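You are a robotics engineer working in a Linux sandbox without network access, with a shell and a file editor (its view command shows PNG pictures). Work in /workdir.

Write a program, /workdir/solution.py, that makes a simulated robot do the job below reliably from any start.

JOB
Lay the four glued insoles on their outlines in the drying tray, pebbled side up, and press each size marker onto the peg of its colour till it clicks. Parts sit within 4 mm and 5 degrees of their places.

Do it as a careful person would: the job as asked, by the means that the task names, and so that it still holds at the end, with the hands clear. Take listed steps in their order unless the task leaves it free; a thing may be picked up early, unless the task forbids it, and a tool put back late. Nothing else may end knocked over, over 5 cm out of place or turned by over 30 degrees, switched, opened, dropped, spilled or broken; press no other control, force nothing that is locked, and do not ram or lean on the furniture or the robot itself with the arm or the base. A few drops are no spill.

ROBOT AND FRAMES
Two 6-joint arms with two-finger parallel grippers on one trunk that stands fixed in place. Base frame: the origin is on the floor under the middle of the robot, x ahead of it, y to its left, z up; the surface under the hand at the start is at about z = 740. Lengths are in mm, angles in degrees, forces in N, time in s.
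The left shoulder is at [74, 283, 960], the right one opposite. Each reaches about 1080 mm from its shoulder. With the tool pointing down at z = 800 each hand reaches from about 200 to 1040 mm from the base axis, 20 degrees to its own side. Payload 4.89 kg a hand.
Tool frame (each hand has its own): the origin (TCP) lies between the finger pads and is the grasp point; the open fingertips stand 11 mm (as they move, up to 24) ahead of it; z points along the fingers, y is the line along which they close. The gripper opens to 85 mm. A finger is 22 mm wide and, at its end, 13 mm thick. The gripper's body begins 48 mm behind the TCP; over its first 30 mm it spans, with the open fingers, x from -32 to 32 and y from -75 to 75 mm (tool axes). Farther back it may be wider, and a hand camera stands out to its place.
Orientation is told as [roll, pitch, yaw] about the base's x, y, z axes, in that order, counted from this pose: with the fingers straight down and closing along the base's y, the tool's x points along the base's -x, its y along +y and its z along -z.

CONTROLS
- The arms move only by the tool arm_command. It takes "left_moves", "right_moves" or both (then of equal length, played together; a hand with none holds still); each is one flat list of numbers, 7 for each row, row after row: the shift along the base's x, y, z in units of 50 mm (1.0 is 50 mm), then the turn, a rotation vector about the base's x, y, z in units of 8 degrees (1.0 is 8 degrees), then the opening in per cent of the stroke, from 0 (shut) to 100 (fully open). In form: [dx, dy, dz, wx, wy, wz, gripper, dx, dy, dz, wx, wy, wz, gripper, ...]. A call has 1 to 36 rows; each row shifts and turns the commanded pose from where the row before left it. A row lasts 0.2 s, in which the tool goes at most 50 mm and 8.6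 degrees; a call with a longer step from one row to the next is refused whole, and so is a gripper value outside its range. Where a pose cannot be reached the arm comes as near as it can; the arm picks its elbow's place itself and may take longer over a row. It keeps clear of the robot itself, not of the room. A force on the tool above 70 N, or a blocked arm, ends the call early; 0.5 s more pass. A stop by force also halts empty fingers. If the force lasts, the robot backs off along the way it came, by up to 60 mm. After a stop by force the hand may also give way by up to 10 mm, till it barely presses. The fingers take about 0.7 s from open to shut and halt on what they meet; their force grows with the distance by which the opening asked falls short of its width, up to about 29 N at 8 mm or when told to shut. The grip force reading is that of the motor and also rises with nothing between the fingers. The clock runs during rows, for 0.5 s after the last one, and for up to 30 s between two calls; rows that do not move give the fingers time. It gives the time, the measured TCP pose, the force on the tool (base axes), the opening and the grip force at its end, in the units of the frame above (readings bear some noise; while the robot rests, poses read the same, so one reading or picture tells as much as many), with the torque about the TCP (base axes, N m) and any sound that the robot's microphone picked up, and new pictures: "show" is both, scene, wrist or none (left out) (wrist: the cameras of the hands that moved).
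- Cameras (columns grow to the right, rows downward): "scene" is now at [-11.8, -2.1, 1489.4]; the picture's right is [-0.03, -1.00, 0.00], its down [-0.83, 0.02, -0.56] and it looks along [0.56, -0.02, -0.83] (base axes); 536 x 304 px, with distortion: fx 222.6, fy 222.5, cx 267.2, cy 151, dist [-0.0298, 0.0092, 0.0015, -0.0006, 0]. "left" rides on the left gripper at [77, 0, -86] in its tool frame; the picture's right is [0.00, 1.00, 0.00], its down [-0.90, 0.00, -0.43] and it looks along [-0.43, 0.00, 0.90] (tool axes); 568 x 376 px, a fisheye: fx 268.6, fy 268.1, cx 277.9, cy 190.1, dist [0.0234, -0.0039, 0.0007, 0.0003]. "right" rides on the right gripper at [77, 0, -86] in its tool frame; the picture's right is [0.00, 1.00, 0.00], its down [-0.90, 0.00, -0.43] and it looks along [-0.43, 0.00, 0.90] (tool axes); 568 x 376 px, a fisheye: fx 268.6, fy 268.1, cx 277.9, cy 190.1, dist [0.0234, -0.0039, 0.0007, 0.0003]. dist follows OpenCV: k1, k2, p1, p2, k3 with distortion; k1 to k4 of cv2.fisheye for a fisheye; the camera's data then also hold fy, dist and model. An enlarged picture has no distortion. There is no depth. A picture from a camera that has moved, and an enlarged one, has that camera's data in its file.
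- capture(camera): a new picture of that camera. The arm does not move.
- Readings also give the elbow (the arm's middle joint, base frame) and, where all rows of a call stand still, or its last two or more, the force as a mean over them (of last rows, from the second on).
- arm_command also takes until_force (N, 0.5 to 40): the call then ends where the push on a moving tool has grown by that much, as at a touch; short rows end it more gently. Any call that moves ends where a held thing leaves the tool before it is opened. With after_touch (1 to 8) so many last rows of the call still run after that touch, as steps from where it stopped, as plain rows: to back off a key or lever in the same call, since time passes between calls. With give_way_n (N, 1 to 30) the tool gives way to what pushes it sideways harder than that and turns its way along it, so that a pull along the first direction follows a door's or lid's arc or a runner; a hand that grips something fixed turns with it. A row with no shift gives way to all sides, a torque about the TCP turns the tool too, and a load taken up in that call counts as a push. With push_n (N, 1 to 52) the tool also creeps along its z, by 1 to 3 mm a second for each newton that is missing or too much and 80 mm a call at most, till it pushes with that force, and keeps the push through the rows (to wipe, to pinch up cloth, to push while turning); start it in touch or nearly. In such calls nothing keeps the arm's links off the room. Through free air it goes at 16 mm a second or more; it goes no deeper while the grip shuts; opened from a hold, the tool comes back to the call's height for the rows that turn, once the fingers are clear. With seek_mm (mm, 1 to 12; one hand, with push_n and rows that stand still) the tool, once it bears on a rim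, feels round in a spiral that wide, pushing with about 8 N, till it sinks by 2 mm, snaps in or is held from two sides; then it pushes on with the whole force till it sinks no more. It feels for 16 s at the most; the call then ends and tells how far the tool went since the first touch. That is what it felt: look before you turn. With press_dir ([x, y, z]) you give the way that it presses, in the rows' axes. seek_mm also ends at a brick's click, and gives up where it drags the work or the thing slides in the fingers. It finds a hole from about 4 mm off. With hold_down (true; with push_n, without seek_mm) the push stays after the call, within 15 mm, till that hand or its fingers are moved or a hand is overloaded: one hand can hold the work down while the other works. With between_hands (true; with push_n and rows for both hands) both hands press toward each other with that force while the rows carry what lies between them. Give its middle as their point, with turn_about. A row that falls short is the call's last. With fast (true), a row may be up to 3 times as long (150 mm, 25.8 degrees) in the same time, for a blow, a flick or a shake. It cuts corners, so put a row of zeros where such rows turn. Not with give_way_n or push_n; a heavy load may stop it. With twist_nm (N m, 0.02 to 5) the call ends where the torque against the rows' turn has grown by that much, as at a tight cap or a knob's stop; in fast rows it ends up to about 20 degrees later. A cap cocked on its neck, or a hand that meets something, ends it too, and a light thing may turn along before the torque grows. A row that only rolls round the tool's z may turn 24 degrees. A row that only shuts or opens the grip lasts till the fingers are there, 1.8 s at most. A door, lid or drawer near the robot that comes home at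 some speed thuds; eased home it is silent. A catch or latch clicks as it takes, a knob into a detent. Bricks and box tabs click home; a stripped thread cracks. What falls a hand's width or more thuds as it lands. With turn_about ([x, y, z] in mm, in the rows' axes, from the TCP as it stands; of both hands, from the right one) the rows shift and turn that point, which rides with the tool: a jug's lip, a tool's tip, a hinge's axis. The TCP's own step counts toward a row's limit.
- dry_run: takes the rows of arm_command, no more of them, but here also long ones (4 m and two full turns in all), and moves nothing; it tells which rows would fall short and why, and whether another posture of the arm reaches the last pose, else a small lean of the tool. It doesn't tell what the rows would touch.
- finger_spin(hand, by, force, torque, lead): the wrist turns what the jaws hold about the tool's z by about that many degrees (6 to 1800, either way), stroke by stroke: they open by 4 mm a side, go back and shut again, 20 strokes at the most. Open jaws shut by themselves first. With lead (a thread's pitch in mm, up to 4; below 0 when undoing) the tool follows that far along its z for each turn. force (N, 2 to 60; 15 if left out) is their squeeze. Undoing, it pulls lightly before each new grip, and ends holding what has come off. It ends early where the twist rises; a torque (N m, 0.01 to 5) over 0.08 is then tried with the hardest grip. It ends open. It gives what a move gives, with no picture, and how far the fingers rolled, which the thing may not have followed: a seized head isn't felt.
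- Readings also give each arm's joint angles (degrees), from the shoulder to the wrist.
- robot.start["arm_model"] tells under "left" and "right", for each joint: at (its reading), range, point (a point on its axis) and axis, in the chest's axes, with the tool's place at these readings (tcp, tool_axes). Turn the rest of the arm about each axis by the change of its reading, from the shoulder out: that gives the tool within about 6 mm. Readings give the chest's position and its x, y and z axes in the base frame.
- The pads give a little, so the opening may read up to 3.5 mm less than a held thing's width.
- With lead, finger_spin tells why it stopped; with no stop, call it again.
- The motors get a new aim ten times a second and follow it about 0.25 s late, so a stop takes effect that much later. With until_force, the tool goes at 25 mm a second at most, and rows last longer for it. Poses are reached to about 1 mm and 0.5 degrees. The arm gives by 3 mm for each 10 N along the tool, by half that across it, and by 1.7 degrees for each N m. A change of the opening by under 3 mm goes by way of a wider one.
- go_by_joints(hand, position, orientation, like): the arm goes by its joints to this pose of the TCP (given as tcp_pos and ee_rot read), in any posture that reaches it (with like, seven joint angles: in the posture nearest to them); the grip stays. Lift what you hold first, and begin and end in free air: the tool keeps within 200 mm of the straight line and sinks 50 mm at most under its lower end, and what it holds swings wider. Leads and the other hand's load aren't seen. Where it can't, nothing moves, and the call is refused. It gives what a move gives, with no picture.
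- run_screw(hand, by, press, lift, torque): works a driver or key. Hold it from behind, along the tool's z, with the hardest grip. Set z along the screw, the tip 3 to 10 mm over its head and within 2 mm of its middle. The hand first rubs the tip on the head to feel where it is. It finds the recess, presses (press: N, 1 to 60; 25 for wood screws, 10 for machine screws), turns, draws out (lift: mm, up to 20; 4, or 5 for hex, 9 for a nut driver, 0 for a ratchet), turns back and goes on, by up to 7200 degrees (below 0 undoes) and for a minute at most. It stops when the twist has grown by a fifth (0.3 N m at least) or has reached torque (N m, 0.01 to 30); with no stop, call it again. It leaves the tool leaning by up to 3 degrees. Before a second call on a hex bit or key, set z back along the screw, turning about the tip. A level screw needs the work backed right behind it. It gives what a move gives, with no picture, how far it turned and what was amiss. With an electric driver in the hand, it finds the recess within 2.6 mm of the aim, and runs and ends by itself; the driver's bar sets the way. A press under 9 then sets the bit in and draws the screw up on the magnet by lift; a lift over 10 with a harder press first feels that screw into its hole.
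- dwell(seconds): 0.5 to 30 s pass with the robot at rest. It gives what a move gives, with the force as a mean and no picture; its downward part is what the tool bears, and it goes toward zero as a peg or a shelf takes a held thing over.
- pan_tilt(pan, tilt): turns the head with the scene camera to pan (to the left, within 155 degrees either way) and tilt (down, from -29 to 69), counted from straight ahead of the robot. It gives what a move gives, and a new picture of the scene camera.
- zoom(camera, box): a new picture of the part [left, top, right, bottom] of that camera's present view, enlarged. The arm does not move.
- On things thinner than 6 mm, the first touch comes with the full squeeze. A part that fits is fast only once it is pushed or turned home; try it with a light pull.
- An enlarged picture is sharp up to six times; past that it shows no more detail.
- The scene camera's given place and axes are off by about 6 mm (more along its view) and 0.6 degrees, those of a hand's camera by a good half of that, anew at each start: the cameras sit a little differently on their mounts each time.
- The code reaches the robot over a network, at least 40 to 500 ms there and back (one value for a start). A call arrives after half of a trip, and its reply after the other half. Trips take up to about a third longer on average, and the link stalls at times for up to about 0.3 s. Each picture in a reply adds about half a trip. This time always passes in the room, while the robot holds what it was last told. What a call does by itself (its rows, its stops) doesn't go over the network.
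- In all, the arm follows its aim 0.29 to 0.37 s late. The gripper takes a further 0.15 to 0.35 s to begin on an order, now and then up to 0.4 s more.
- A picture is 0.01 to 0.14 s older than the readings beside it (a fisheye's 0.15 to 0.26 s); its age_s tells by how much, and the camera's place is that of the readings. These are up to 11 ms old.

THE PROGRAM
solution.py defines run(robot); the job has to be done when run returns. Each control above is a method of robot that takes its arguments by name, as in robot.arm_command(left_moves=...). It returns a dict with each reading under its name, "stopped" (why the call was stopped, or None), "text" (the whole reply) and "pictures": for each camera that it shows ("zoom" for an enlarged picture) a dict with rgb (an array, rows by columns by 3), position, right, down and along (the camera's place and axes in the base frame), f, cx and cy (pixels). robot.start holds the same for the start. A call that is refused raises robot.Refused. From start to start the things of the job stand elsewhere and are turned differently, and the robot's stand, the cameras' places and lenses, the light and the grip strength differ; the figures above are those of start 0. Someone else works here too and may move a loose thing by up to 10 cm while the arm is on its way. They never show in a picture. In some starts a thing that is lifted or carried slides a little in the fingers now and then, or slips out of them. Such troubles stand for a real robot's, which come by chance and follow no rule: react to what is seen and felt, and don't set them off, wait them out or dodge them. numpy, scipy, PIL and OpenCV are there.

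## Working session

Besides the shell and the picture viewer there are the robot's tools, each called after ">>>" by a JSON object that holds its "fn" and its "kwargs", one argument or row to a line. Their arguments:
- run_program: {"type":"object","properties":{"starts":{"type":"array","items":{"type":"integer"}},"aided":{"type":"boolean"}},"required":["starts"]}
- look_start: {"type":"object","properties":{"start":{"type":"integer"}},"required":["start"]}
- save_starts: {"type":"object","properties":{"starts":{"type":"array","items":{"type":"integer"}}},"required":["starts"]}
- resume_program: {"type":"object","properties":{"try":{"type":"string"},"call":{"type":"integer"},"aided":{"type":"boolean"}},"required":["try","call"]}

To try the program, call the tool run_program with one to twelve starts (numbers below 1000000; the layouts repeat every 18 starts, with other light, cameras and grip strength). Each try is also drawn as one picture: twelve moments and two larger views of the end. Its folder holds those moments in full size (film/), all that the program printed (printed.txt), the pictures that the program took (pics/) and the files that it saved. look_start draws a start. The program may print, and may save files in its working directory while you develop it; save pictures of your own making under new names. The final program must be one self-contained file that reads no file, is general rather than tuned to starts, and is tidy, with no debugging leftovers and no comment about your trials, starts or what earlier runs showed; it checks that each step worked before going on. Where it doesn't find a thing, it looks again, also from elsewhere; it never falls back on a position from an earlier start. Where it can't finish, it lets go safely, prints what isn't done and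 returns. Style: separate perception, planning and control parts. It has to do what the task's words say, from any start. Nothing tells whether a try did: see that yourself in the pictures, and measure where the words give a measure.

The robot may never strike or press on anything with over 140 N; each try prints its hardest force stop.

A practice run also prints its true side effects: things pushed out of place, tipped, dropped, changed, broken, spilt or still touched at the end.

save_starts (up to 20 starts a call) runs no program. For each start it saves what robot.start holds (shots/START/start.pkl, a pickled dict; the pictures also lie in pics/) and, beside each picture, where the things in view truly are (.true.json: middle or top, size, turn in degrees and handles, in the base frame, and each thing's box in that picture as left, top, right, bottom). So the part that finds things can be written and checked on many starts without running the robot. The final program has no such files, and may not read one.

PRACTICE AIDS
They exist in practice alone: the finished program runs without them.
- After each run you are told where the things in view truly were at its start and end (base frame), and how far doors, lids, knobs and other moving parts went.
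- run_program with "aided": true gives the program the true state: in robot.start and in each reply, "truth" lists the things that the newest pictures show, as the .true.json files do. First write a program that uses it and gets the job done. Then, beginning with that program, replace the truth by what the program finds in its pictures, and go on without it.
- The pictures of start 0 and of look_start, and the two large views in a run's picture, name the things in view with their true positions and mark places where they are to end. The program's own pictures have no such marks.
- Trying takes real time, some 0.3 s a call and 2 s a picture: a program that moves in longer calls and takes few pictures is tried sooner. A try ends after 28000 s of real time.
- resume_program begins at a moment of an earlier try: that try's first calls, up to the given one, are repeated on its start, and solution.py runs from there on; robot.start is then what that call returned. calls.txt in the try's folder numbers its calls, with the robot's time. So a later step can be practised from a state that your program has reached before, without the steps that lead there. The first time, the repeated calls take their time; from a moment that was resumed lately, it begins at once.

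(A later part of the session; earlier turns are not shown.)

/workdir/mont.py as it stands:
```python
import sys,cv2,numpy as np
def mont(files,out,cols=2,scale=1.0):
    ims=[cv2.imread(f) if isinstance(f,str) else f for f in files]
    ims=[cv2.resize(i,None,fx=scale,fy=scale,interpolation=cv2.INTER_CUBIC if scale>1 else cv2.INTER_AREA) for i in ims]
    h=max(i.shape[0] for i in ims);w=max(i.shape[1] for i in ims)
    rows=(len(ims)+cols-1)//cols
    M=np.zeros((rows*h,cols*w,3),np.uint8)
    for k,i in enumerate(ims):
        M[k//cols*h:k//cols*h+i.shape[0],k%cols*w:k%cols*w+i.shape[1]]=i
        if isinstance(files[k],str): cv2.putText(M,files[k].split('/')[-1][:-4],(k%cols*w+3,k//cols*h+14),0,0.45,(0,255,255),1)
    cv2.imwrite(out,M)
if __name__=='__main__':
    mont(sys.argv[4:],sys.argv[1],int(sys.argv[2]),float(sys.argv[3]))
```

```bash
cd /workdir/dev; sed -n 1,330p p3_control.py
```

```text
# ======================================================================================================
# Control
# ======================================================================================================

# Longest steps of a row, and heights over the table.
FREE_STEP, CARRY_STEP, CLOSE_STEP = 40.0, 24.0, 10.0
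TRAVEL_HEIGHT = 100.0
INSOLE_CARRY_HEIGHT = 60.0
MARKER_CARRY_HEIGHT = 54.0
# Turn, distance and sideways lean of the hand.
CALIBRATION_VIEWS = ((135, 150, 0), (65, 110, 20), (0, 90, -20), (-135, 120, 0), (-65, 150, 10))


class Hand:
    """One arm's moves, fingers and camera."""

    def __init__(self, robot, name):
        self.robot, self.name = robot, name
        self.arm = Arm(name, robot.start)
        self.fix = CameraFix()
        self.reading = robot.start
        self.commanded, self.asked_opening = self.pose, STROKE
        self.lens = View(robot.start["pictures"][name], self.fix)
        self.camera_in_tool = inverse(self.pose) @ self.lens.stated

    def read(self, key):
        return np.array(self.reading[f"{self.name}_{key}"])

    @property
    def pose(self):
        turn = Rotation.from_euler("xyz", self.read("ee_rot"), degrees=True).as_rotvec(degrees=True)
        return frame(self.read("tcp_pos"), turn) @ FINGERS_DOWN

    def heard_click(self):
        return any(word in str(self.reading.get("heard")) for word in ("snap", "click"))

    def holds(self, grasp):
        return self.asked_opening == 0 and abs(self.read("opening") - grasp.width) < 5

    def moves(self, poses):
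        rows = [(*(origin(end) - origin(start)) / 50, *turn_between(start, end) / 8, 100 * self.asked_opening / STROKE)
                for start, end in zip([self.commanded] + poses, poses)]
        return {f"{self.name}_moves": [float(value) for row in rows for value in row]}

    def play(self, poses, **options):
        """Run poses as rows. Readings carry the joints' backlash, so they only nudge the commanded pose."""
        self.reading = self.robot.arm_command(**self.moves(poses), **options)
        on_course = not self.reading["stopped"] and is_near(self.pose, poses[-1], 3, 1.5)
        self.commanded = blended(poses[-1], self.pose, 0.2 if on_course else 1)
        return self.reading["stopped"]

    def can_follow(self, goals):
        poses = []
        for start, end in zip([self.commanded] + goals, goals):
            sweep = list(chain(*self.arm.sweep(start, end, FREE_STEP)))
            poses += sweep[::-len(sweep) // 8][::-1]
        return "fall short" not in self.robot.dry_run(**self.moves(poses))["text"]

    def move(self, goal, step=FREE_STEP, pivot=(0, 0, 0)):
        for leg in self.arm.sweep(self.commanded, goal, step, pivot):
            stopped = self.play(leg + leg[-1:])
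            if stopped:
                raise Setback(f"a move was cut short: {stopped}")
        if not is_near(self.pose, goal, 6, 3):
            raise Setback(f"the {self.name} hand did not arrive")

    def rise(self, z, step=FREE_STEP):
        if self.pose[2, 3] < z - 12:
            self.move(at_height(self.commanded, z), step)

    def travel(self, goal, floor):
        """Go to a pose, crossing the table no lower than the floor."""
        self.rise(floor)
        self.move(at_height(goal, max(goal[2, 3], floor)))
        if goal[2, 3] < floor - 1:
            self.move(goal, CARRY_STEP)

    def feel(self, goal, force):
        """Go slowly toward a pose close by; tells whether a force stopped the hand."""
        rows = min(int(norm(origin(goal) - origin(self.commanded)) / 3) + 1, 36)
        return bool(self.play([blended(self.commanded, goal, (row + 1) / rows) for row in range(rows)], until_force=force))

    def seek_down(self, force):
        self.play([self.commanded] * 3, push_n=force, seek_mm=5, press_dir=[0, 0, -1])
        self.commanded = self.pose

    def set_opening(self, opening):
        self.asked_opening = min(opening, STROKE)
        self.play([self.commanded])

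    def park(self, table_z):
        if not is_near(self.pose, self.arm.rest_pose(), 20, 10):
            self.travel(self.arm.rest_pose(), table_z + TRAVEL_HEIGHT)

    def look(self):
        view = View(self.robot.capture(camera=self.name)["pictures"][self.name], self.fix)
        for block in gripper_blocks(self.read("opening")):
            view.hide(mapped(self.pose, block))
        return view

    def look_closely(self, point):
        """An enlarged picture of what lies round a point."""
        middle = self.lens.project(point, self.pose @ self.camera_in_tool @ self.fix.mount)
        corner = np.clip(middle - 60, 0, np.array(self.lens.clear.shape[::-1]) - 120)
        box = [int(value) for value in (*corner, *(corner + 120))]
        return View(self.robot.zoom(camera=self.name, box=box)["pictures"]["zoom"], self.fix)


class Observer:
    """Takes the cameras to where they see things, and keeps the workplace up to date."""

    def __init__(self, robot, hands, place):
        self.robot, self.hands, self.place = robot, hands, place
        self.head_fix = CameraFix()
        self.tray_is_exact = False

    # ---- Head camera ----

    def survey(self):
        """Find the tray, the board and all loose parts roughly."""
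        for hand in self.hands:
            hand.park(self.place.table_z)
        self.place.loose, self.tray_is_exact = {}, False
        wide = self.find_furniture()
        for centre in (self.place.board, self.place.tray):
            if self.missing():
                box = wide.box_round(mapped(centre, lifted(rectangle(BOARD_HALF[0] + 130, BOARD_HALF[1] + 110))))
                self.search(View(self.robot.zoom(camera="scene", box=box)["pictures"]["zoom"], self.head_fix), centre)

    def find_furniture(self):
        ahead = np.array([520, 0, self.place.table_z])
        for pan, down in (self.robot.start["head pan, tilt"], (0, 55), (-25, 55), (20, 55), (0, 42), (0, 68)):
            view = View(self.robot.pan_tilt(pan=pan, tilt=down)["pictures"]["scene"], self.head_fix)
            found = find_tray_and_board(view, ahead, (280, 600))
            if found:
                (self.place.tray, self.place.board), self.head_fix.cast = found, view.cast
                return view
        raise Setback("the tray and the board are not in sight")

    def missing(self):
        return [part for part in INSOLES + MARKERS if self.place.pose_of(part) is None]

    def search(self, view, area):
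        """Look for the missing parts on and round the board or the tray."""
        place, span = self.place, (250, 310)
        for part in self.missing():
            if part in INSOLES:
                fit = find_insole(view, part, origin(area), span, place.table_z)
                if fit and fit.support > 0.7:
                    place.loose[part] = fit.pose
            else:
                spots = self.loose_marker_spots(view, part, origin(area), span)
                if spots:
                    place.loose[part] = frame(spots[0])

    def loose_marker_spots(self, view, marker, centre, span):
        spots = marker_spots(view, marker.colour, np.array([*centre[:2], self.place.table_z + 15]), span)
        return [spot for spot in spots if norm(spot - origin(marker.seat(self.place.tray))) > 22]

    # ---- Hand cameras ----

    def engage(self, hand):
        """Make a hand ready for work: the other one out of its way, its camera calibrated, the tray measured."""
        for other in self.hands:
            if other is not hand:
                other.park(self.place.table_z)
        if not hand.fix.calibrated:
            self.calibrate(hand)
        if not self.tray_is_exact and not any(self.view_tray(hand, turn, 130) for turn in (0, 70, -70)):
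            raise Setback("the tray is not in sight")
        return hand

    def hand_for(self, point):
        """The hand that is best placed to look at a point."""
        def cost(hand):
            pose = hand.arm.viewpoint(point, hand.arm.azimuth(point), 100)
            return np.inf if pose is None else norm(lean_and_yaw(pose)[0]) + 25 * (not hand.fix.calibrated)

        hand = min(self.hands, key=cost)
        if np.isinf(cost(hand)):
            raise Setback("it lies out of reach")
        return self.engage(hand)

    def aim(self, hand, target, yaw, distance, lean=(0, 0, 0)):
        """Take a hand's camera to a viewpoint; tells whether it could."""
        pose = hand.arm.viewpoint(target, yaw, distance, lean)
        if pose is None or not hand.can_follow([pose]):
            return False
        hand.travel(pose, min(pose[2, 3], self.place.table_z + TRAVEL_HEIGHT))
        return True

    def view_tray(self, hand, turn, distance, lean=0):
        """Measure the tray from a viewpoint over it; gives the sighting, or None."""
        toward_arm = lifted((hand.arm.base - origin(self.place.tray))[:2])
        target = origin(self.place.tray) + unit(toward_arm) * np.clip(norm(toward_arm) - 650, -60, 140)
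        if not self.aim(hand, target, hand.arm.azimuth(target) + turn, distance, lean * X):
            return None
        view = hand.look()
        if not hand.fix.calibrated:
            hand.fix.cast = view.cast = floor_cast(view, self.place.tray)
        found = find_tray(view, self.place.tray)
        if found:
            self.place.tray, self.tray_is_exact = found[0], hand.fix.calibrated
        return found and found[1]

    def calibrate(self, hand):
        """Learn how a hand's camera sits on its mount by viewing the tray's dots from all round."""
        for _ in range(3):
            sightings = [self.view_tray(hand, *viewpoint) for viewpoint in CALIBRATION_VIEWS]
            sightings = [sighting for sighting in sightings if sighting]
            if len(sightings) >= 4:
                mount, tray, misfit = solve_mount(sightings, self.place.tray)
                if misfit < 0.4:
                    hand.fix.mount, hand.fix.calibrated = mount, True
                    self.place.tray, self.tray_is_exact = tray, True
                    return
        raise Setback(f"the {hand.name} camera could not be calibrated")

    def note_tray(self, view):
        """Renew the tray's pose from a view; tells whether the view shows it."""
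        found = confirm_tray(view, self.place.tray) or find_tray(view, self.place.tray)
        if found:
            self.place.tray = found[0]
        return bool(found)

    def look_at_tray(self, hand):
        """A view that shows the tray, from where the hand is or else from higher up."""
        for _ in range(3):
            view = hand.look()
            if self.note_tray(view):
                return view
            hand.rise(hand.pose[2, 3] + 35, CLOSE_STEP)
        raise Setback("the tray is not where it was")

    def note_surroundings(self, view, point):
        """Renew the poses of the board and the tray where they lie next to a point."""
        def is_next_to(pose):
            return (np.abs(mapped(inverse(pose), point)[:2]) < np.add(BOARD_HALF, 60)).all()

        board = find_board(view, self.place.board) if is_next_to(self.place.board) else None
        if board is not None:
            self.place.move_board(board)
        if is_next_to(self.place.tray):
            self.note_tray(view)

    def last_seen(self, part):
        """Where to look for a part; one that the head camera missed is searched for from above."""
        for area in (self.place.board, self.place.tray):
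            for x in (0, -120, 120):
                if self.place.pose_of(part) is None:
                    target = mapped(area, x * X)
                    hand = self.hand_for(target)
                    if self.aim(hand, target, 0, 220):
                        self.search(hand.look(), area)
        if self.place.pose_of(part) is None:
            raise Setback("it is not in sight")
        return self.place.pose_of(part)

    def inspect_insole(self, insole):
        """Measure an insole's pose from two sides."""
        place, views = self.place, []
        hand = self.hand_for(origin(self.last_seen(insole)))
        for side in (-1, 1, 0):
            pose = place.loose[insole]
            azimuth = hand.arm.azimuth(origin(pose))
            yaw = azimuth + (heading(pose) + 180 - azimuth) % 180 - 90
            if len(views) == 2 or not self.aim(hand, origin(pose) + frame(turn=yaw * Z)[:3, :3] @ (-15, 45 * side, 0), yaw, 115):
                continue
            view = hand.look()
            if not views:
                self.note_surroundings(view, origin(pose))
            fit = fit_insole([view], insole, place.loose[insole], LYING_SLACK)
            if fit.support < 0.75:
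                fit, views = find_insole(view, insole, origin(pose), 150, place.table_z), []
            if not fit or fit.support < 0.6:
                raise Setback("it is not where it was")
            place.loose[insole] = fit.pose
            views.append(view)
        fit = lying_insole(views, insole, place.loose[insole], place.insole_levels()) if views else None
        if not fit or fit.support < 0.7:
            raise Setback("its pose is unclear")
        place.loose[insole] = fit.pose
        return fit.pose

    def inspect_marker(self, marker):
        """Measure a marker's pose from three sides."""
        place = self.place
        hand = self.hand_for(origin(self.last_seen(marker)))
        spot = origin(place.loose[marker])
        for _ in range(3):
            if not self.aim(hand, spot, hand.arm.azimuth(spot), 110):
                raise Setback("it lies out of reach")
            view = hand.look()
            self.note_surroundings(view, spot)
            spots = self.loose_marker_spots(view, marker, spot, 130)
            if not spots:
                raise Setback("it is not where it was")
            aimed, spot = spot, min(spots, key=lambda other: norm(other - spot))
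            if norm(spot - aimed) < 30:
                break
        sightings = [MarkerSighting(hand.look_closely(spot), marker.colour, spot) for turn in (0, 110, -110)
                     if self.aim(hand, spot, hand.arm.azimuth(spot) + turn, 85)]
        sightings = [sighting for sighting in sightings if sighting.found]
        pose, misfit = resolve_marker(sightings, spot) if len(sightings) > 1 else (None, np.inf)
        if misfit > 1.3:
            raise Setback("its pose is unclear")
        place.loose[marker] = pose

    def check_marker(self, marker):
        """Whether a marker sits on its peg."""
        peg = origin(marker.seat(self.place.tray))
        hand = self.hand_for(peg)
        for turn in (0, 90, -90):
            if self.aim(hand, peg, hand.arm.azimuth(peg) + turn, 75):
                self.look_at_tray(hand)
                if shows_mounted(hand.look_closely(origin(marker.seat(self.place.tray))), marker, self.place.tray):
                    return True
        return False


class Job:
    def __init__(self, robot):
        self.robot = robot
        self.place = Workplace()
        self.hands = [Hand(robot, "right"), Hand(robot, "left")]
        self.observer = Observer(robot, self.hands, self.place)
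        self.in_hand = None

    def carry_out(self):
        self.attempt("survey", self.observer.survey)
```

```bash
cd /workdir/dev; sed -n 330,600p p3_control.py; cat hooks.py lv.py build.sh
```

```text
        self.attempt("survey", self.observer.survey)
        for _ in range(3):
            for part in INSOLES + MARKERS:
                if part not in self.place.done:
                    self.attempt(part.name, self.lay_insole if part in INSOLES else self.mount_marker, part)
            for part in INSOLES + MARKERS:
                if part in self.place.done:
                    self.attempt(f"check of the {part.name}", self.review, part)
            if not self.undone():
                return

    def undone(self):
        return [part.name for part in INSOLES + MARKERS if part not in self.place.done]

    def attempt(self, title, step, *arguments):
        """Run a step; after a setback get clear, look round again and repeat it."""
        for turn in range(6):
            try:
                if turn:
                    self.get_clear()
                    self.observer.survey()
                return step(*arguments)
            except (Setback, self.robot.Refused) as trouble:
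                print(f"{title}: {trouble}")
        raise Setback(f"{title} did not work")

    def get_clear(self):
        """Set down what is held where it was taken from, and lift the hands off the work."""
        if self.in_hand:
            (hand, plan), self.in_hand = self.in_hand, None
            if hand.holds(plan.grasp):
                self.put_back(hand, plan)
            hand.set_opening(plan.grasp.width + RELEASE_GAP)
        for hand in self.hands:
            hand.rise(self.place.table_z + TRAVEL_HEIGHT, CLOSE_STEP)

    def put_back(self, hand, plan):
        try:
            height = max(hand.pose[2, 3], plan.pick[2, 3] + 45)
            hand.rise(height, CLOSE_STEP)
            hand.move(at_height(plan.pick, height), CARRY_STEP)
            hand.feel(shifted(plan.pick, -3 * Z), 2.5)
        except Setback as trouble:
            print(f"while setting a part down: {trouble}")

    def choose(self, planner, part):
        """The best transfer for a part that an arm can follow, and its hand."""
        arms = [(3.0 * (not hand.fix.calibrated), hand.arm) for hand in self.hands]
        for plan in islice(planner(arms, self.place, part), 16):
            hand = self.observer.engage(next(hand for hand in self.hands if hand.arm is plan.arm))
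            if hand.can_follow([shifted(plan.pick, 50 * Z), plan.pick, shifted(plan.place, 50 * Z), plan.place]):
                return hand, plan
        raise Setback("no grasp is free and in reach")

    def pick_up(self, hand, plan, part, look_again):
        """Hover over a part, see that it still lies there, and shut the fingers on it."""
        pose, grasp = self.place.loose[part], plan.grasp
        hover = mapped(pose, part.body())[:, 2].max() + 12 - mapped(plan.pick, tip_reach(grasp.opening) * Z)[2]
        hand.set_opening(grasp.opening)
        hand.travel(shifted(plan.pick, hover * Z), self.place.table_z + TRAVEL_HEIGHT)
        seen = look_again(pose)
        if seen is None or not is_near(seen, pose, 4, 4):
            raise Setback("it has moved")
        plan.pick = seen @ grasp.tool
        if not is_near(seen, pose, 1, 1):
            hand.move(shifted(plan.pick, hover * Z), CLOSE_STEP)
        if hand.feel(plan.pick, 3) and hand.pose[2, 3] > plan.pick[2, 3] + 2.5:
            raise Setback("a finger met something on the way down")
        self.in_hand = hand, plan
        held = inverse(hand.pose) @ seen
        hand.set_opening(0)
        if not hand.holds(grasp):
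            raise Setback("the fingers did not shut on it as expected")
        return shifted(held, (inverse(grasp.tool)[1, 3] - held[1, 3]) * Y)

    def carry(self, hand, plan, goal, step, pivot):
        hand.move(goal, step, pivot)
        if not hand.holds(plan.grasp):
            raise Setback("it slipped out of the fingers")

    def let_go(self, hand, plan, part, pose):
        hand.set_opening(plan.grasp.width + RELEASE_GAP)
        self.in_hand = None
        self.place.loose[part] = pose
        hand.rise(self.place.table_z + TRAVEL_HEIGHT, CLOSE_STEP)

    # ---- Insoles ----

    def lay_insole(self, insole):
        self.review(insole)
        if insole in self.place.done:
            return
        hand, plan = self.choose(insole_transfers, insole)

        def look_again(pose):
            fit = fit_insole([hand.look()], insole, pose, FLAT_SLACK)
            return fit.pose if fit.support > 0.7 else None

        held = self.pick_up(hand, plan, insole, look_again)
        height = max(self.place.table_z + INSOLE_CARRY_HEIGHT, (hand.pose @ held)[2, 3] + 25)
        for pose, step in ((hand.pose @ held, CLOSE_STEP), (insole.seat(self.place.tray), CARRY_STEP)):
            self.carry(hand, plan, at_height(pose, height) @ inverse(held), step, origin(held))
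        held = self.lower_insole(hand, plan, insole, held)
        self.let_go(hand, plan, insole, insole.seat(self.place.tray))
        self.review(insole)
        if insole not in self.place.done:
            raise Setback("it does not lie flat on its outline")

    def align_insole(self, hand, plan, insole, held):
        """Bring a held insole just over its pins, going by one picture of both it and the tray."""
        for _ in range(6):
            fit = held_insole(self.observer.look_at_tray(hand), insole, hand.pose @ held)
            if fit.support < 0.6:
                raise Setback("it is not seen in the fingers")
            held = inverse(hand.pose) @ fit.pose
            hover = shifted(insole.seat(self.place.tray), 21 * Z)
            if is_near(fit.pose, hover, 1.3, 0.7):
                return held
            if norm((origin(hover) - origin(fit.pose))[:2]) > 12:
                hand.rise(hand.pose[2, 3] + self.place.table_z + INSOLE_CARRY_HEIGHT - fit.pose[2, 3], CLOSE_STEP)
                hover = at_height(hover, (hand.pose @ held)[2, 3])
            self.carry(hand, plan, hover @ inverse(held), CLOSE_STEP, origin(held))
            if is_near(fit.pose, hover, 2.5, 1.2) and hover[2, 3] < insole.seat(self.place.tray)[2, 3] + 22:
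                return held
        raise Setback("it could not be brought over its outline")

    def lower_insole(self, hand, plan, insole, held):
        for _ in range(4):
            held = self.align_insole(hand, plan, insole, held)
            hover, seated = hand.pose, insole.seat(self.place.tray) @ inverse(held)
            hand.feel(shifted(seated, -1.5 * Z), 2.5)
            if hand.pose[2, 3] - seated[2, 3] < 5:
                return held
            self.carry(hand, plan, shifted(hover, 8 * Z), CLOSE_STEP, origin(held))
        raise Setback("it catches on the tray's pins")

    # ---- Markers ----

    def mount_marker(self, marker):
        if self.place.pose_of(marker) is None:
            self.review(marker)
        for _ in range(4):
            if marker in self.place.done:
                return
            self.observer.inspect_marker(marker)
            hand, plan = self.choose(marker_transfers, marker)

            def look_again(pose):
                sighting = MarkerSighting(hand.look_closely(origin(pose)), marker.colour, origin(pose))
                if sighting.found:
                    pose, misfit = fit_marker([sighting], pose, (3, 3, 0.3, 0, 0, 0))
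                    return pose if misfit < 1.5 else None

            held = self.pick_up(hand, plan, marker, look_again)
            height = max(self.place.table_z + MARKER_CARRY_HEIGHT, (hand.pose @ held)[2, 3] + 25)
            self.carry(hand, plan, at_height(hand.pose @ held, height) @ inverse(held), CLOSE_STEP, origin(held))
            if plan.to_seat:
                self.press_on_peg(hand, plan, marker, held)
            else:
                self.stand_on_board(hand, plan, marker, held)
        raise Setback("it could not be stood upright within reach of its peg")

    def stand_on_board(self, hand, plan, marker, held):
        goal, carried = plan.goal, hand.pose @ held
        over_goal = at_height(goal, carried[2, 3])
        for pose in (shifted(carried, origin(over_goal) - origin(carried)), over_goal):
            self.carry(hand, plan, pose @ inverse(held), CARRY_STEP, origin(held))
        self.carry(hand, plan, shifted(goal, 12 * Z) @ inverse(held), CLOSE_STEP, origin(held))
        hand.feel(shifted(goal, -3 * Z) @ inverse(held), 2)
        self.let_go(hand, plan, marker, frame(origin(goal)))

    def press_on_peg(self, hand, plan, marker, held):
        place = self.place
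        seated = inverse(marker.seat(place.tray)) @ plan.goal
        carried = hand.pose @ held
        route = marker_route(place, origin(carried))
        for index, point in enumerate(route):
            pose = marker.seat(place.tray) @ seated if index == len(route) - 1 else carried
            pose = shifted(pose, np.array([*point[:2], carried[2, 3]]) - origin(pose))
            self.carry(hand, plan, pose @ inverse(held), CARRY_STEP, origin(held))
        held = self.marker_in_fingers(hand, marker, held)
        self.observer.look_at_tray(hand)
        for _ in range(3):
            goal = marker.seat(place.tray) @ seated @ inverse(held)
            self.carry(hand, plan, at_height(goal, hand.pose[2, 3]), CARRY_STEP, origin(held))
            self.observer.look_at_tray(hand)
            if is_near(marker.seat(place.tray) @ seated @ inverse(held), goal, 3, 2):
                break
        goal = marker.seat(place.tray) @ seated @ inverse(held)
        hand.move(shifted(goal, (PEG_TOP - PEG_SEAT + 4) * Z), CLOSE_STEP)
        if not self.push_home(hand, goal):
            raise Setback("it did not click")
        self.let_go(hand, plan, marker, marker.seat(place.tray))
        self.review(marker)
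        if marker not in place.done:
            raise Setback("it does not sit on its peg")

    def marker_in_fingers(self, hand, marker, held):
        """The marker's pose in the tool's frame, measured anew if it has slid."""
        expected = hand.pose @ held
        sighting = MarkerSighting(hand.look_closely(origin(expected)), marker.colour, origin(expected))
        if not sighting.found or np.percentile(np.abs(sighting.misfit(expected)), 80) < 1.0:
            return held
        middle = shifted(hand.pose, origin(expected) - origin(hand.pose))
        offset = inverse(middle) @ expected
        slid = refined(middle, lambda pose: sighting.misfit(pose @ offset), (4, 0.3, 4, 0, 12, 0), 0.5)
        return inverse(hand.pose) @ slid @ offset

    def push_home(self, hand, goal):
        """Push a marker down its peg, feeling for the peg if it bears on it; tells whether it is fast."""
        hand.feel(shifted(goal, -3 * Z), 8)
        if not hand.heard_click() and hand.pose[2, 3] > goal[2, 3] + 4:
            hand.seek_down(10)
        if not hand.heard_click():
            hand.feel(shifted(hand.commanded, -6 * Z), 10)
        clicked = hand.heard_click()
        return clicked or (hand.pose[2, 3] < goal[2, 3] + 4 and self.resists_pull(hand))

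    def resists_pull(self, hand):
        return hand.feel(shifted(hand.commanded, 8 * Z), 3)

    # ---- Checks ----

    def review(self, part):
        """Look at a part and note whether it is in its place."""
        place = self.place
        if part in place.done:
            place.loose[part] = place.pose_of(part)
            place.done.discard(part)
        if part in INSOLES:
            in_place = is_seated(part, self.observer.inspect_insole(part), place.tray)
        else:
            in_place = self.observer.check_marker(part)
        if in_place:
            place.done.add(part)
            place.loose.pop(part, None)


def run(robot):
    job = Job(robot)
    try:
        job.carry_out()
    except Setback as trouble:
        print(f"Stopped: {trouble}.")
    try:
        job.get_clear()
        for hand in job.hands:
            hand.park(job.place.table_z)
    except (Setback, robot.Refused) as trouble:
        print(f"The hands could not be parked: {trouble}.")
    print("Not done: " + ", ".join(job.undone()) if job.undone() else "All insoles and markers are in their places.")
# ---- development hooks ----
import pickle as _pk, time as _time, traceback as _tb
np.set_printoptions(precision=1, suppress=True, linewidth=220)
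_LOG = open("log.txt", "w"); _STATE = dict(truth=None, n=0, t=0, views=[], job=None)
def _log(*a): print(f"[{_STATE['n']}|{_STATE['t']:.0f}]", *a, file=_LOG, flush=True)
def _pr(T): return "None" if T is None else "(%.1f %.1f %.1f | %.1f t%.1f)" % (*origin(T), heading(T), tilt(T))
def _tool(T):
    l, y = lean_and_yaw(T); return "(%.1f %.1f %.1f | y%.1f l%.1f,%.1f)" % (*origin(T), y, *l[:2])
def _truth(name, near=None):
    t = _STATE["truth"] or []
    t = [x for x in t if x["name"] == ("size marker" if "marker" in name else name)]
    if near is not None: t = sorted(t, key=lambda x: norm(np.array(x["centre"]) - near))[:1]
    return " ".join("true%s y%s t%s z%s" % (x["centre"], x["yaw"], x["tilt"], x["foot_top_z"]) for x in t)
class _Proxy:
    def __init__(s, r): s._r = r; s.start = r.start; s.Refused = r.Refused
    def __getattr__(s, k):
        f = getattr(s._r, k)
        def g(**kw):
            t0 = _time.time(); r = f(**kw); c = _STATE.setdefault("time", {}).setdefault(k, [0, 0]); c[0] += 1; c[1] = round(c[1] + _time.time() - t0, 1); _STATE["n"] += 1; _STATE["t"] = r.get("t", _STATE["t"])
            if r.get("pictures") and "truth" in r: _STATE["truth"] = r["truth"]
            if r.get("heard"): _log("HEARD", r["heard"])
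            if k == "dry_run" and "fall short" in r["text"]: _log("dry:", r["text"][:260].replace("\n", " "))
            if r.get("stopped") and "as much as was asked" not in r["stopped"]: _log("STOP", r["stopped"])
            if "seek_mm" in kw: _log("SEEK", r["text"].split("\n")[-3:])
            return r
        return g
def _wrap(owner, name, after):
    f = owner[name] if isinstance(owner, dict) else getattr(owner, name)
    def g(*a, **k):
        r = f(*a, **k)
        try: after(r, *a, **k)
        except Exception: _log("hook error", _tb.format_exc())
        return r
    owner.__setitem__(name, g) if isinstance(owner, dict) else setattr(owner, name, g)
_G = globals()
def _vi(v): return getattr(v, "num", None)
def _keep(v, h=None, *a):
    v.num = _STATE["n"]
    _STATE["views"].append(dict(n=v.num, pic=v.picture, mount=inverse(v.stated) @ v.pose, cast=v.cast, tool=h and h.pose, opening=h and h.read("opening"), truth=_STATE["truth"], hand=h and h.name))
_wrap(Hand, "look", _keep); _wrap(Hand, "look_closely", _keep)
_wrap(Observer, "search", lambda r, o, v, a: (_keep(v) if not hasattr(v, "num") else None, _log("search", _vi(v), {p.name: _pr(T) for p, T in o.place.loose.items()})))
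_wrap(Hand, "move", lambda r, h, g, *a, **k: _log("  move", h.name, _tool(g), "err", origin(h.pose) - origin(g), turn_between(g, h.pose)))
_wrap(Hand, "feel", lambda r, h, g, f: _log("  feel", _tool(g), "stopped" if r else "free", "at", origin(h.pose) - origin(g), "F", h.read("wrist_force"), "T", h.read("wrist_torque") * 100))
_wrap(Hand, "set_opening", lambda r, h, o: _log("  grip", round(o, 1), h.read("opening"), h.read("grip_force")))
_wrap(_G, "find_tray", lambda r, v, l: _log(" tray", _vi(v), r and (_pr(r[0]), len(r[1].dots))))
_wrap(_G, "confirm_tray", lambda r, v, l: _log(" confirm", _vi(v), r and (_pr(r[0]), len(r[1].dots))))
_wrap(_G, "find_board", lambda r, v, l: _log(" board", _vi(v), _pr(r)))
_wrap(_G, "find_tray_and_board", lambda r, v, *a: _log("furniture", r and [_pr(x) for x in r], v.cast * 100))
_wrap(_G, "solve_mount", lambda r, s, t: _log("mount", len(s), origin(r[0]), turn_between(frame(), r[0]) * 10, _pr(r[1]), round(r[2], 2), s[-1].view.cast * 100, _truth("drying tray")))
_wrap(_G, "find_insole", lambda r, v, i, *a: _log(" find", i.name, r and (_pr(r.pose), round(r.support, 2))))
_wrap(_G, "fit_insole", lambda r, vs, i, g, sl, *a: _vi(vs[0]) and _log("   fit", [_vi(v) for v in vs], sl, _pr(r.pose), round(r.support, 2)))
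_wrap(_G, "lying_insole", lambda r, vs, i, *a: _log(" lying", i.name, _pr(r.pose), round(r.support, 2), _truth(i.name)))
_wrap(_G, "held_insole", lambda r, v, i, e: _log(" held", _pr(r.pose), round(r.support, 2), "expected", _pr(e), _truth(i.name)))
_wrap(_G, "is_seated", lambda r, i, p, t: _log(" seated", r, _pr(inverse(i.seat(t)) @ p)))
_wrap(_G, "resolve_marker", lambda r, s, n: _log(" marker", [_vi(x.view) for x in s], _pr(r[0]), r[0][:3, 2], round(r[1], 2), [round(x.lettering(r[0]), 3) for x in s], _truth("marker", n)))
_wrap(_G, "fit_marker", lambda r, s, g, sl: len(s) == 1 and _log(" marker again", _vi(s[0].view), _pr(r[0]), round(r[1], 2), _truth("marker", origin(g))))
def _mounted(r, v, m, t):
    seat = m.seat(t); s = MarkerSighting(v, m.colour, origin(seat))
    shape = np.vstack([MARKER_RIMS, lifted(circle(PEG_DISC_RADIUS), -17)])
    _log(" mounted", _vi(v), r, s.found and np.percentile(np.abs(s.misfit(seat, shape)), [50, 85, 100]), _pr(seat), _truth("marker", origin(seat)))
_wrap(_G, "shows_mounted", _mounted)
_wrap(Job, "marker_in_fingers", lambda r, j, h, m, e: _log(" in fingers", _pr(h.pose @ r), "expected", _pr(h.pose @ e), _truth("marker", origin(h.pose @ e))))
_wrap(Job, "choose", lambda r, j, p, part: _log("PLAN", part.name, r[0].name, _tool(r[1].pick), "->", _tool(r[1].place), "w%.1f o%.1f" % (r[1].grasp.width, r[1].grasp.opening), r[1].to_seat))
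_print = print
def print(*a, **k):
    _print(*a, **k)
    if "file" not in k: _log("PRINT", *a)
_run = run
def run(robot):
    t0 = _time.time()
    try: _run(_Proxy(robot))
    finally:
        for v in _STATE["views"]: v["pic"] = dict(v["pic"], rgb=cv2.imencode(".png", v["pic"]["rgb"])[1])
        _pk.dump(_STATE["views"], open("views.pkl", "wb")); print("calls", _STATE["n"], "real", round(_time.time() - t0), "sim", _STATE["t"], _STATE["time"], "cpu", round(_time.process_time()))
import pickle,sys,time,glob
sys.path[:0]=['/workdir/dev','/workdir']
from sol import *
from mont import mont
np.set_printoptions(precision=2,suppress=True,linewidth=200)
def pr(T): return "None" if T is None else "(%.1f %.1f %.1f | %.1f t%.1f)" % (*origin(T), heading(T), tilt(T))
def load(run):
    V={}
    for d in pickle.load(open(glob.glob(f'/workdir/runs/{run}*/views.pkl')[0],'rb')):
        pic=dict(d['pic'],rgb=cv2.imdecode(d['pic']['rgb'],1));v=View(pic,CameraFix(d['mount'],d['cast']))
        if pic.get('model')=='fisheye':
            for b in gripper_blocks(d['opening']): v.hide(mapped(d['tool'],b))
        v.d=d;V[d['n']]=v
    return V
def bgr(v): return np.ascontiguousarray(np.uint8(v.rgb)[...,::-1])
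def draw(im,v,pts,c=(255,0,255)):
    for q in v.project(pts).reshape(-1,2):
        if np.abs(q).max()<3000: cv2.circle(im,tuple(int(x) for x in np.round(q)),0,c,-1)
    return im
def truth(v,name,z=None):
    t=[x for x in v.d['truth'] or [] if x['name']==name]
    return t and frame((*t[0]['centre'][:2],z or t[0]['centre'][2]),t[0]['yaw']*Z)
if __name__=='__main__':
    V=load(sys.argv[1]);mont([bgr(V[int(n)]) for n in sys.argv[2:]],'/workdir/pics/a.png',min(3,len(sys.argv)-2))
#!/bin/bash
cd /workdir/dev
python3 - "$@" <<'P'
import sys
parts=[open(f).read().strip('\n') for f in ('p0_head.py','p1_perception.py','p2_planning.py','p3_control.py')]
src='\n\n\n'.join(parts)+'\n'
open('sol.py','w').write(src)
open('../solution.py','w').write(src+''.join('\n\n'+open(f).read() for f in sys.argv[1:]))
P
python3 -m pyflakes sol.py 2>/dev/null; python3 -c "import sol"
```

```bash
cd /workdir/dev; python3 lv.py 009_start1 202 205 209 267 270 274 229 232 236 295 298 302; cat ../mont.py
```

```text
import sys,cv2,numpy as np
def mont(files,out,cols=2,scale=1.0):
    ims=[cv2.imread(f) if isinstance(f,str) else f for f in files]
    ims=[cv2.resize(i,None,fx=scale,fy=scale,interpolation=cv2.INTER_CUBIC if scale>1 else cv2.INTER_AREA) for i in ims]
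    h=max(i.shape[0] for i in ims);w=max(i.shape[1] for i in ims)
    rows=(len(ims)+cols-1)//cols
    M=np.zeros((rows*h,cols*w,3),np.uint8)
    for k,i in enumerate(ims):
        M[k//cols*h:k//cols*h+i.shape[0],k%cols*w:k%cols*w+i.shape[1]]=i
        if isinstance(files[k],str): cv2.putText(M,files[k].split('/')[-1][:-4],(k%cols*w+3,k//cols*h+14),0,0.45,(0,255,255),1)
    cv2.imwrite(out,M)
if __name__=='__main__':
    mont(sys.argv[4:],sys.argv[1],int(sys.argv[2]),float(sys.argv[3]))
```

View /workdir/pics/a.png

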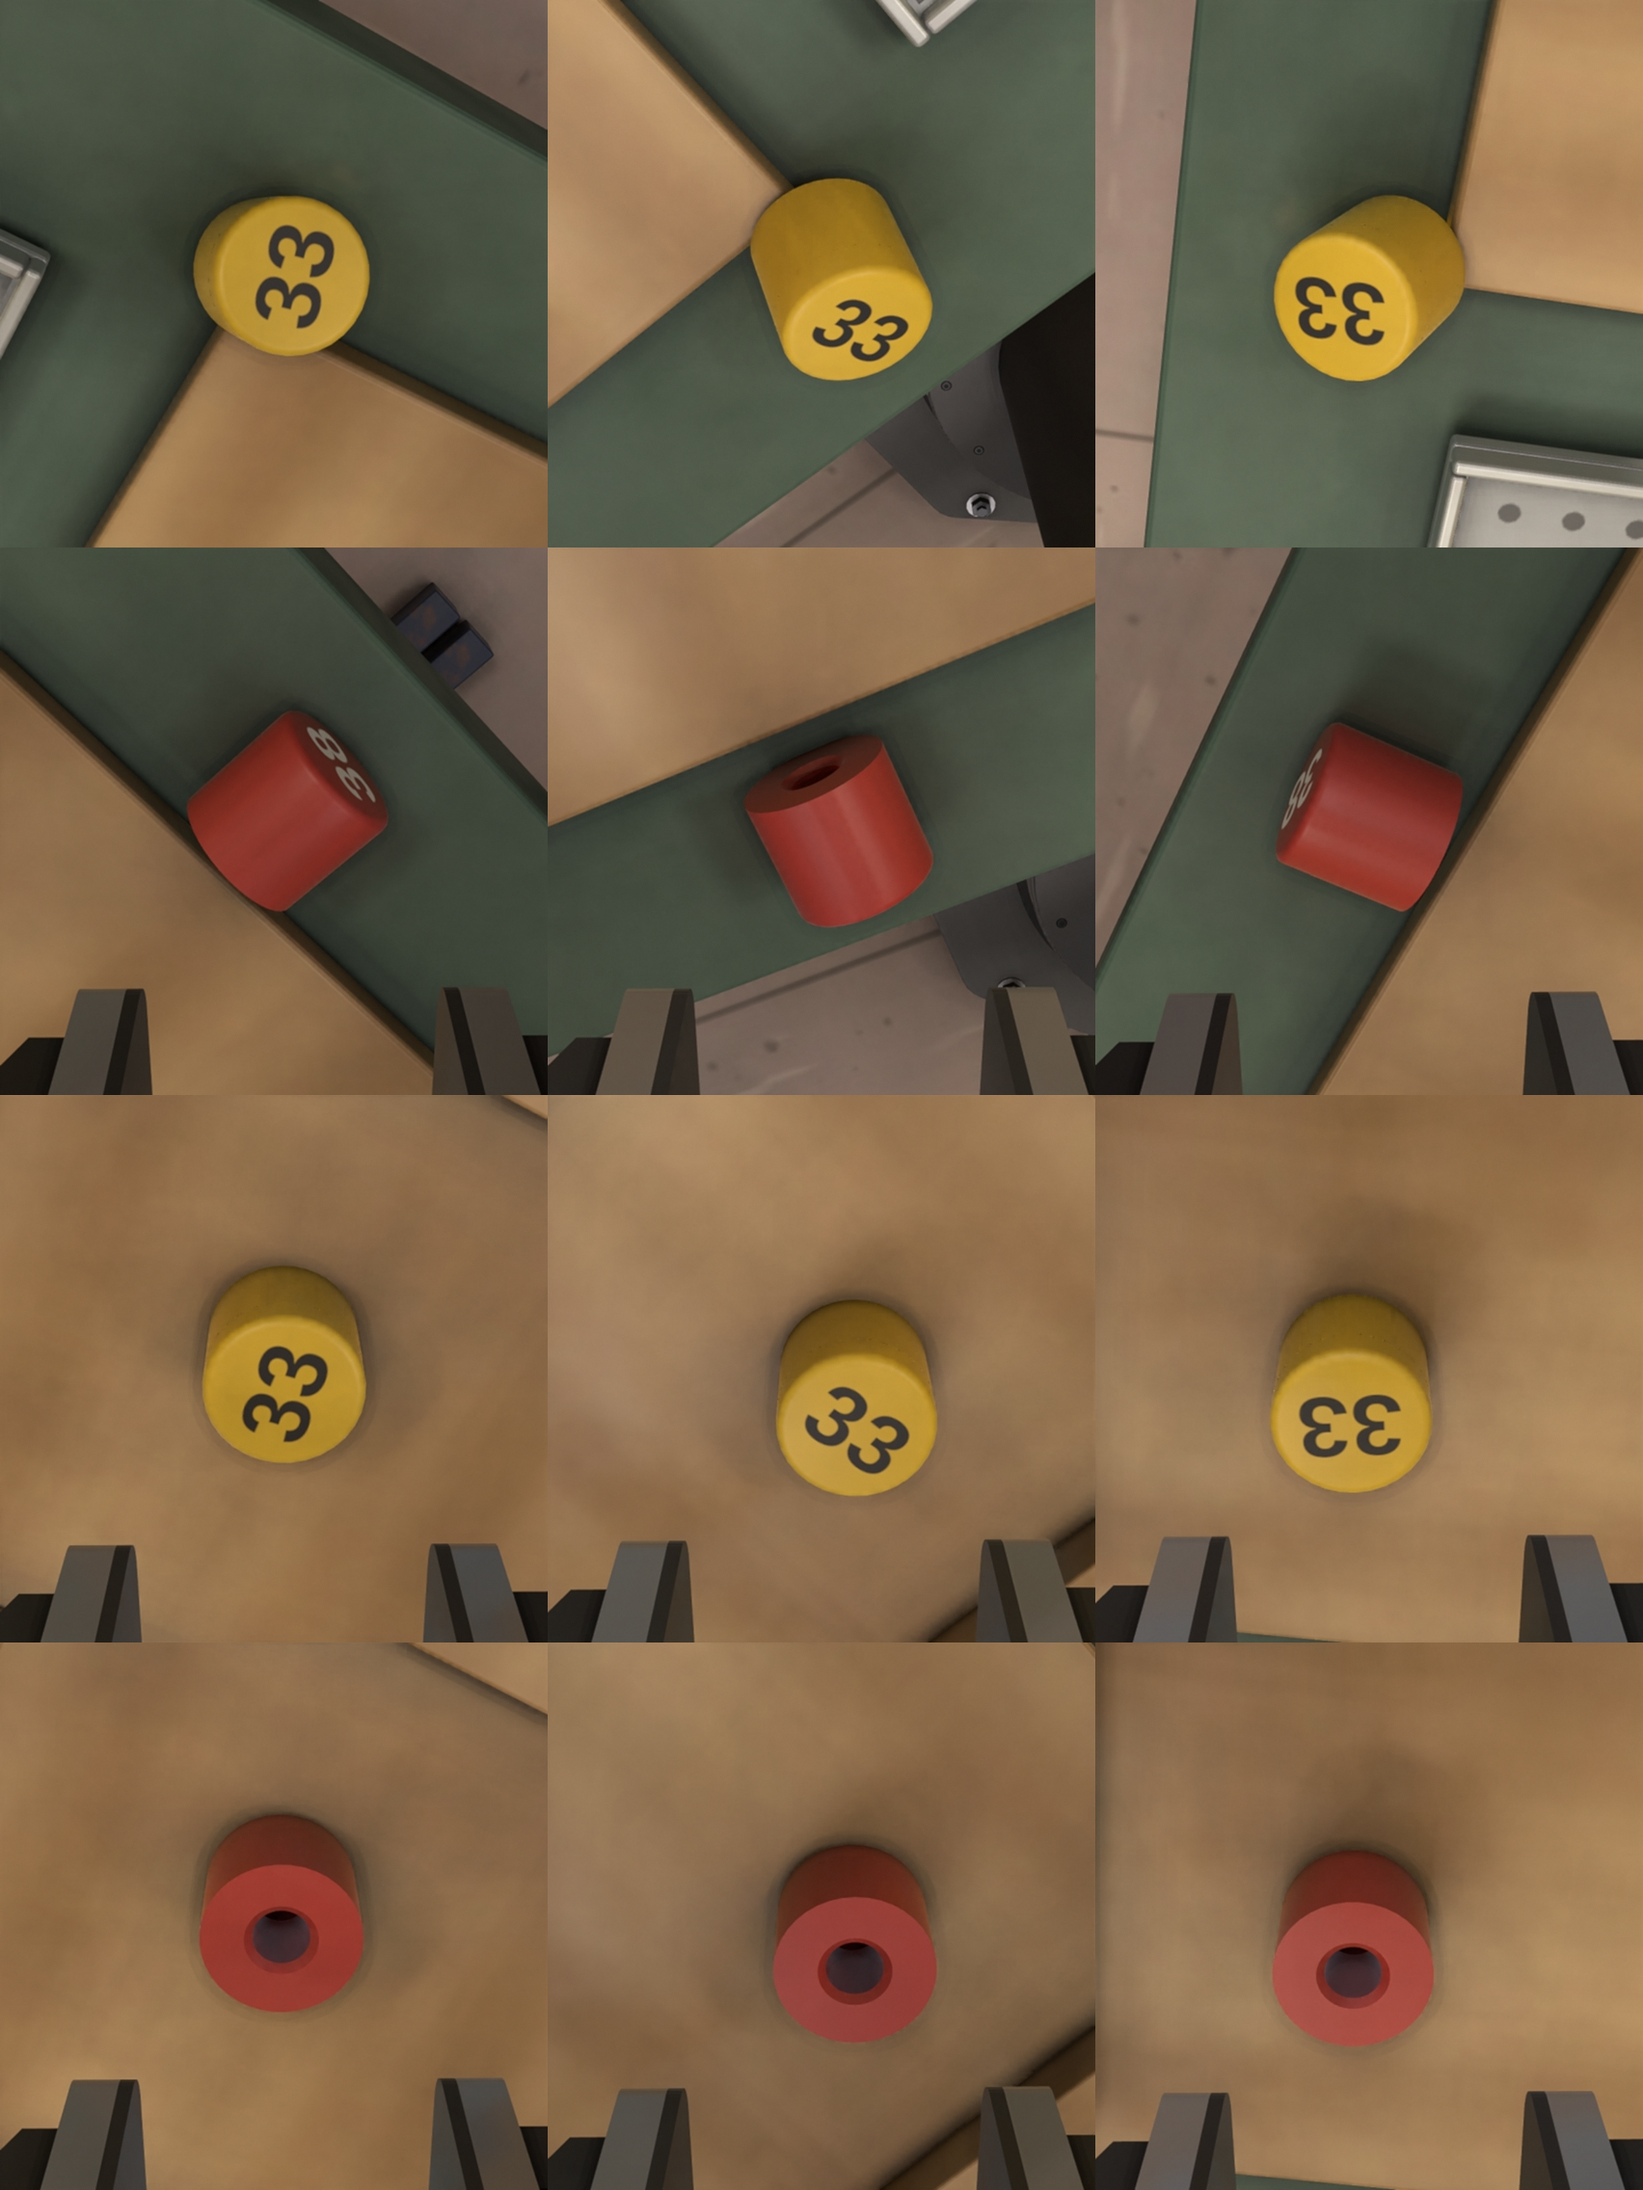

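```bash
cd /workdir; grep -n "HEARD" runs/*/log.txt | head -30; echo; grep -A8 "in fingers" runs/009_start0/log.txt | cut -c1-220; echo; grep -v "  move\|   fit" runs/009_start1/log.txt | tail -42 | cut -c1-250; cat runs/009_start1/printed.txt | tail; sed -n 250,257p runs/009_start1/calls.txt | cut -c1-300
```

```text
runs/009_start0/log.txt:224:[182|414] HEARD snap
runs/009_start0/log.txt:253:[218|496] HEARD snap

[177|404]  in fingers (414.1 -190.8 793.8 | 0.9 t0.2) expected (414.1 -190.8 793.8 | 0.9 t0.2) true[414.0, -191.0, 793.0] y-127.0 t0 z[782.0, 804.0]
[178|404]  confirm 178 ('(538.7 -197.5 746.0 | -89.2 t0.0)', 98)
[179|408]   move right (411.7 -95.1 811.4 | y0.6 l0.1,0.2) err [-0.3 -1.   1. ] [ 0.3 -0.1  0.1]
[180|408]  confirm 180 ('(538.5 -197.6 746.0 | -89.2 t0.0)', 101)
[181|412]   move right (411.5 -95.2 798.6 | y0.6 l0.1,0.2) err [-0.2 -0.1 -0.1] [ 0.2 -0.1  0.1]
[182|414] HEARD snap
[182|414]   feel (411.5 -95.2 777.6 | y0.6 l0.1,0.2) stopped at [-0.6 -0.6  3.9] F [ 0.2 -0.3 -0.2] T [-3.  1. -4.]
[183|416]   grip 32.0 32.1 0.1
[184|420]   move right (410.9 -95.8 840.0 | y0.7 l0.3,0.1) err [-0.4  0.7 -0.5] [-0.  0. -0.]
--
[213|485]  in fingers (413.5 -191.7 794.0 | 0.6 t0.3) expected (413.5 -191.7 794.0 | 0.6 t0.3) true[413.0, -192.0, 794.0] y71.0 t1 z[782.0, 805.0]
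[214|485]  confirm 214 ('(538.5 -197.8 746.0 | -89.2 t0.0)', 96)
[215|490]   move right (415.7 -295.0 810.7 | y0.7 l-0.1,0.1) err [ 0.1 -0.3 -0.7] [0.  0.  0.2]
[216|490]  confirm 216 ('(538.7 -197.6 746.0 | -89.2 t0.0)', 95)
[217|494]   move right (415.9 -294.8 797.7 | y0.7 l-0.1,0.1) err [ 0.2 -0.5  0.1] [0.  0.  0.2]
[218|496] HEARD snap
[218|496]   feel (415.9 -294.8 776.7 | y0.7 l-0.1,0.1) stopped at [-0.2  0.1  3.4] F [ 0.7  0.2 -1.5] T [ 2. -5. -3.]
[219|498]   grip 32.0 32.2 0.1
[220|502]   move right (415.7 -294.7 840.0 | y0.9 l-0.1,0.1) err [0.4 0.  0.4] [-0.1 -0.   0. ]

[435|1019]   grip 0 22.8 33.7
[439|1029]  in fingers (450.8 -294.9 791.3 | 0.0 t0.0) expected (448.7 -295.2 794.5 | -0.0 t0.0) true[448.0, -295.0, 793.0] y-37.0 t180 z[782.0, 804.0]
[440|1029]  confirm 440 ('(574.3 -305.0 746.0 | -89.8 t0.0)', 95)
[442|1034]  confirm 442 ('(574.4 -304.8 746.0 | -89.9 t0.0)', 103)
[444|1038]   feel (446.3 -400.9 780.3 | y-0.1 l-0.1,0.0) stopped at [-0.3  0.5 15. ] F [0.5 0.1 1.2] T [ 1.  1. -2.]
[445|1056] SEEK ['chest position: [-0.1, 0.2, 960.1]', 'chest axes: [[1.0, 0.0, 0.0001], [0.0, 1.0, 0.0], [-0.0001, 0.0, 1.0]]', 'head pan, tilt: [-6.2, 53.7]']
[446|1057]   feel (441.3 -397.4 789.0 | y0.2 l-0.4,-0.2) stopped at [0.1 0.6 6.3] F [0.6 0.3 1.6] T [-5. -2.  4.]
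[446|1057] PRINT red marker: it did not click
[449|1071]   feel (557.4 -9.3 774.5 | y0.0 l0.0,-0.0) stopped at [-0.2 -0.2  3.1] F [0.6 0.3 1.2] T [-1.  0. -1.]
[450|1072]   grip 32.0 32.1 0.1
[453|1084] furniture ['(577.0 -306.0 746.0 | -90.0 t0.0)', '(560.5 135.0 748.0 | 90.0 t0.0)'] [ 3.  -9.5]
[454|1084] search 454 {'red marker': '(558.5 -9.0 755.0 | 0.0 t0.0)'}
[457|1092]  confirm 457 ('(574.4 -304.5 746.0 | -89.8 t0.0)', 136)
[457|1092]  tray 457 ('(574.4 -304.5 746.0 | -89.8 t0.0)', 136)
[460|1097]  board 460 (566.5 136.5 748.0 | 90.0 t0.0)
[470|1119]  marker [463, 466, 470] (557.7 -8.7 760.9 | 0.0 t0.0) [0. 0. 1.] 0.53 [np.float64(0.04), np.float64(0.066), np.float64(0.066)] true[557.0, -9.0, 759.0] y-37.0 t180 z[748.0, 770.0]
[471|1119] PLAN red marker right (557.7 -8.7 777.9 | y0.0 l0.0,-0.0) -> (449.8 -400.4 780.0 | y0.2 l0.0,-0.0) w24.0 o42.0 True
[472|1122]   grip 42.0 41.8 0.0
[475|1129]  marker again 475 (558.0 -8.6 760.4 | 0.0 t0.0) 0.29 true[557.0, -9.0, 759.0] y-37.0 t180 z[748.0, 770.0]
[476|1133]   feel (558.0 -8.6 777.4 | y0.0 l0.0,-0.0) free at [-1.3  0.8 -0.3] F [-0.1  0.6 -0.5] T [-4.  2.  3.]
[477|1135]   grip 0 22.7 33.8
[481|1146]  in fingers (448.5 -296.9 790.6 | -0.0 t0.3) expected (448.5 -296.9 790.6 | -0.0 t0.3) true[448.0, -297.0, 789.0] y-36.0 t179 z[778.0, 800.0]
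[482|1146]  confirm 482 ('(574.4 -305.1 746.0 | -89.9 t0.0)', 94)
[484|1150]  confirm 484 ('(574.3 -304.7 746.0 | -89.9 t0.0)', 101)
[486|1154]   feel (448.3 -400.5 776.7 | y0.0 l0.1,-0.1) stopped at [ 0.1 -0.6 18.5] F [0.5 0.3 0.5] T [ 1. -1. -4.]
[487|1172] SEEK ['chest position: [0.0, 0.2, 960.1]', 'chest axes: [[1.0, 0.0, 0.0001], [0.0, 1.0, 0.0], [-0.0001, 0.0, 1.0]]', 'head pan, tilt: [-6.2, 53.7]']
[488|1173]   feel (443.0 -398.4 788.7 | y-0.2 l-0.0,-0.1) stopped at [0.  0.4 6.1] F [ 0.8 -0.3  1.6] T [ 1. -4.  2.]
[488|1173] PRINT red marker: it did not click
[490|1182] STOP stopped in row 28 (right hand): the held thing left the tool; the commanded pose is now the measured one
[490|1182] PRINT while setting a part down: a move was cut short: stopped in row 28 (right hand): the held thing left the tool; the commanded pose is now the measured one
[491|1184]   grip 32.0 32.2 0.1
[494|1194] furniture ['(577.0 -306.0 746.0 | -90.0 t0.0)', '(560.5 135.0 748.0 | 90.0 t0.0)'] [ 2.9 -9.6]
[495|1194] search 495 {'red marker': '(556.5 -83.0 755.0 | 0.0 t0.0)'}
[498|1202]  confirm 498 ('(574.1 -304.6 746.0 | -89.8 t0.0)', 136)
[498|1202]  tray 498 ('(574.1 -304.6 746.0 | -89.8 t0.0)', 136)
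[501|1207]  board 501 (566.5 135.0 748.0 | 90.0 t0.0)
[501|1207]  confirm 501 ('(574.0 -304.8 746.0 | -89.9 t0.0)', 104)
[511|1230]  marker [504, 507, 511] (558.9 -82.2 752.1 | 173.0 t178.9) [ 0. -0. -1.] 1.09 [np.float64(0.055), np.float64(0.036), np.float64(0.058)] true[559.0, -83.0, 751.0] y-170.0 t180 z[740.0, 762.0]
[511|1230] PRINT red marker: no grasp is free and in reach
[511|1230] PRINT Stopped: red marker did not work.
[512|1239] PRINT Not done: red marker
[512|1239] PRINT calls 512 real 1592 sim 1239.1 {'arm_command': [293, 1144.9], 'pan_tilt': [9, 20.4], 'zoom': [51, 107.7], 'dry_run': [87, 78.5], 'capture': [72, 154.7]} cpu 89
red marker: it did not click
red marker: it did not click
red marker: it did not click
red marker: it did not click
red marker: it did not click
while setting a part down: a move was cut short: stopped in row 28 (right hand): the held thing left the tool; the commanded pose is now the measured one
red marker: no grasp is free and in reach
Stopped: red marker did not work.
Not done: red marker
calls 512 real 1592 sim 1239.1 {'arm_command': [293, 1144.9], 'pan_tilt': [9, 20.4], 'zoom': [51, 107.7], 'dry_run': [87, 78.5], 'capture': [72, 154.7]} cpu 89
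250 524.9 s capture
251 527.6 s arm_command
252 529.5 s arm_command
253 538.3 s arm_command
254 539.9 s arm_command
255 541.3 s arm_command
256 542.8 s arm_command
257 546.2 s arm_command
```

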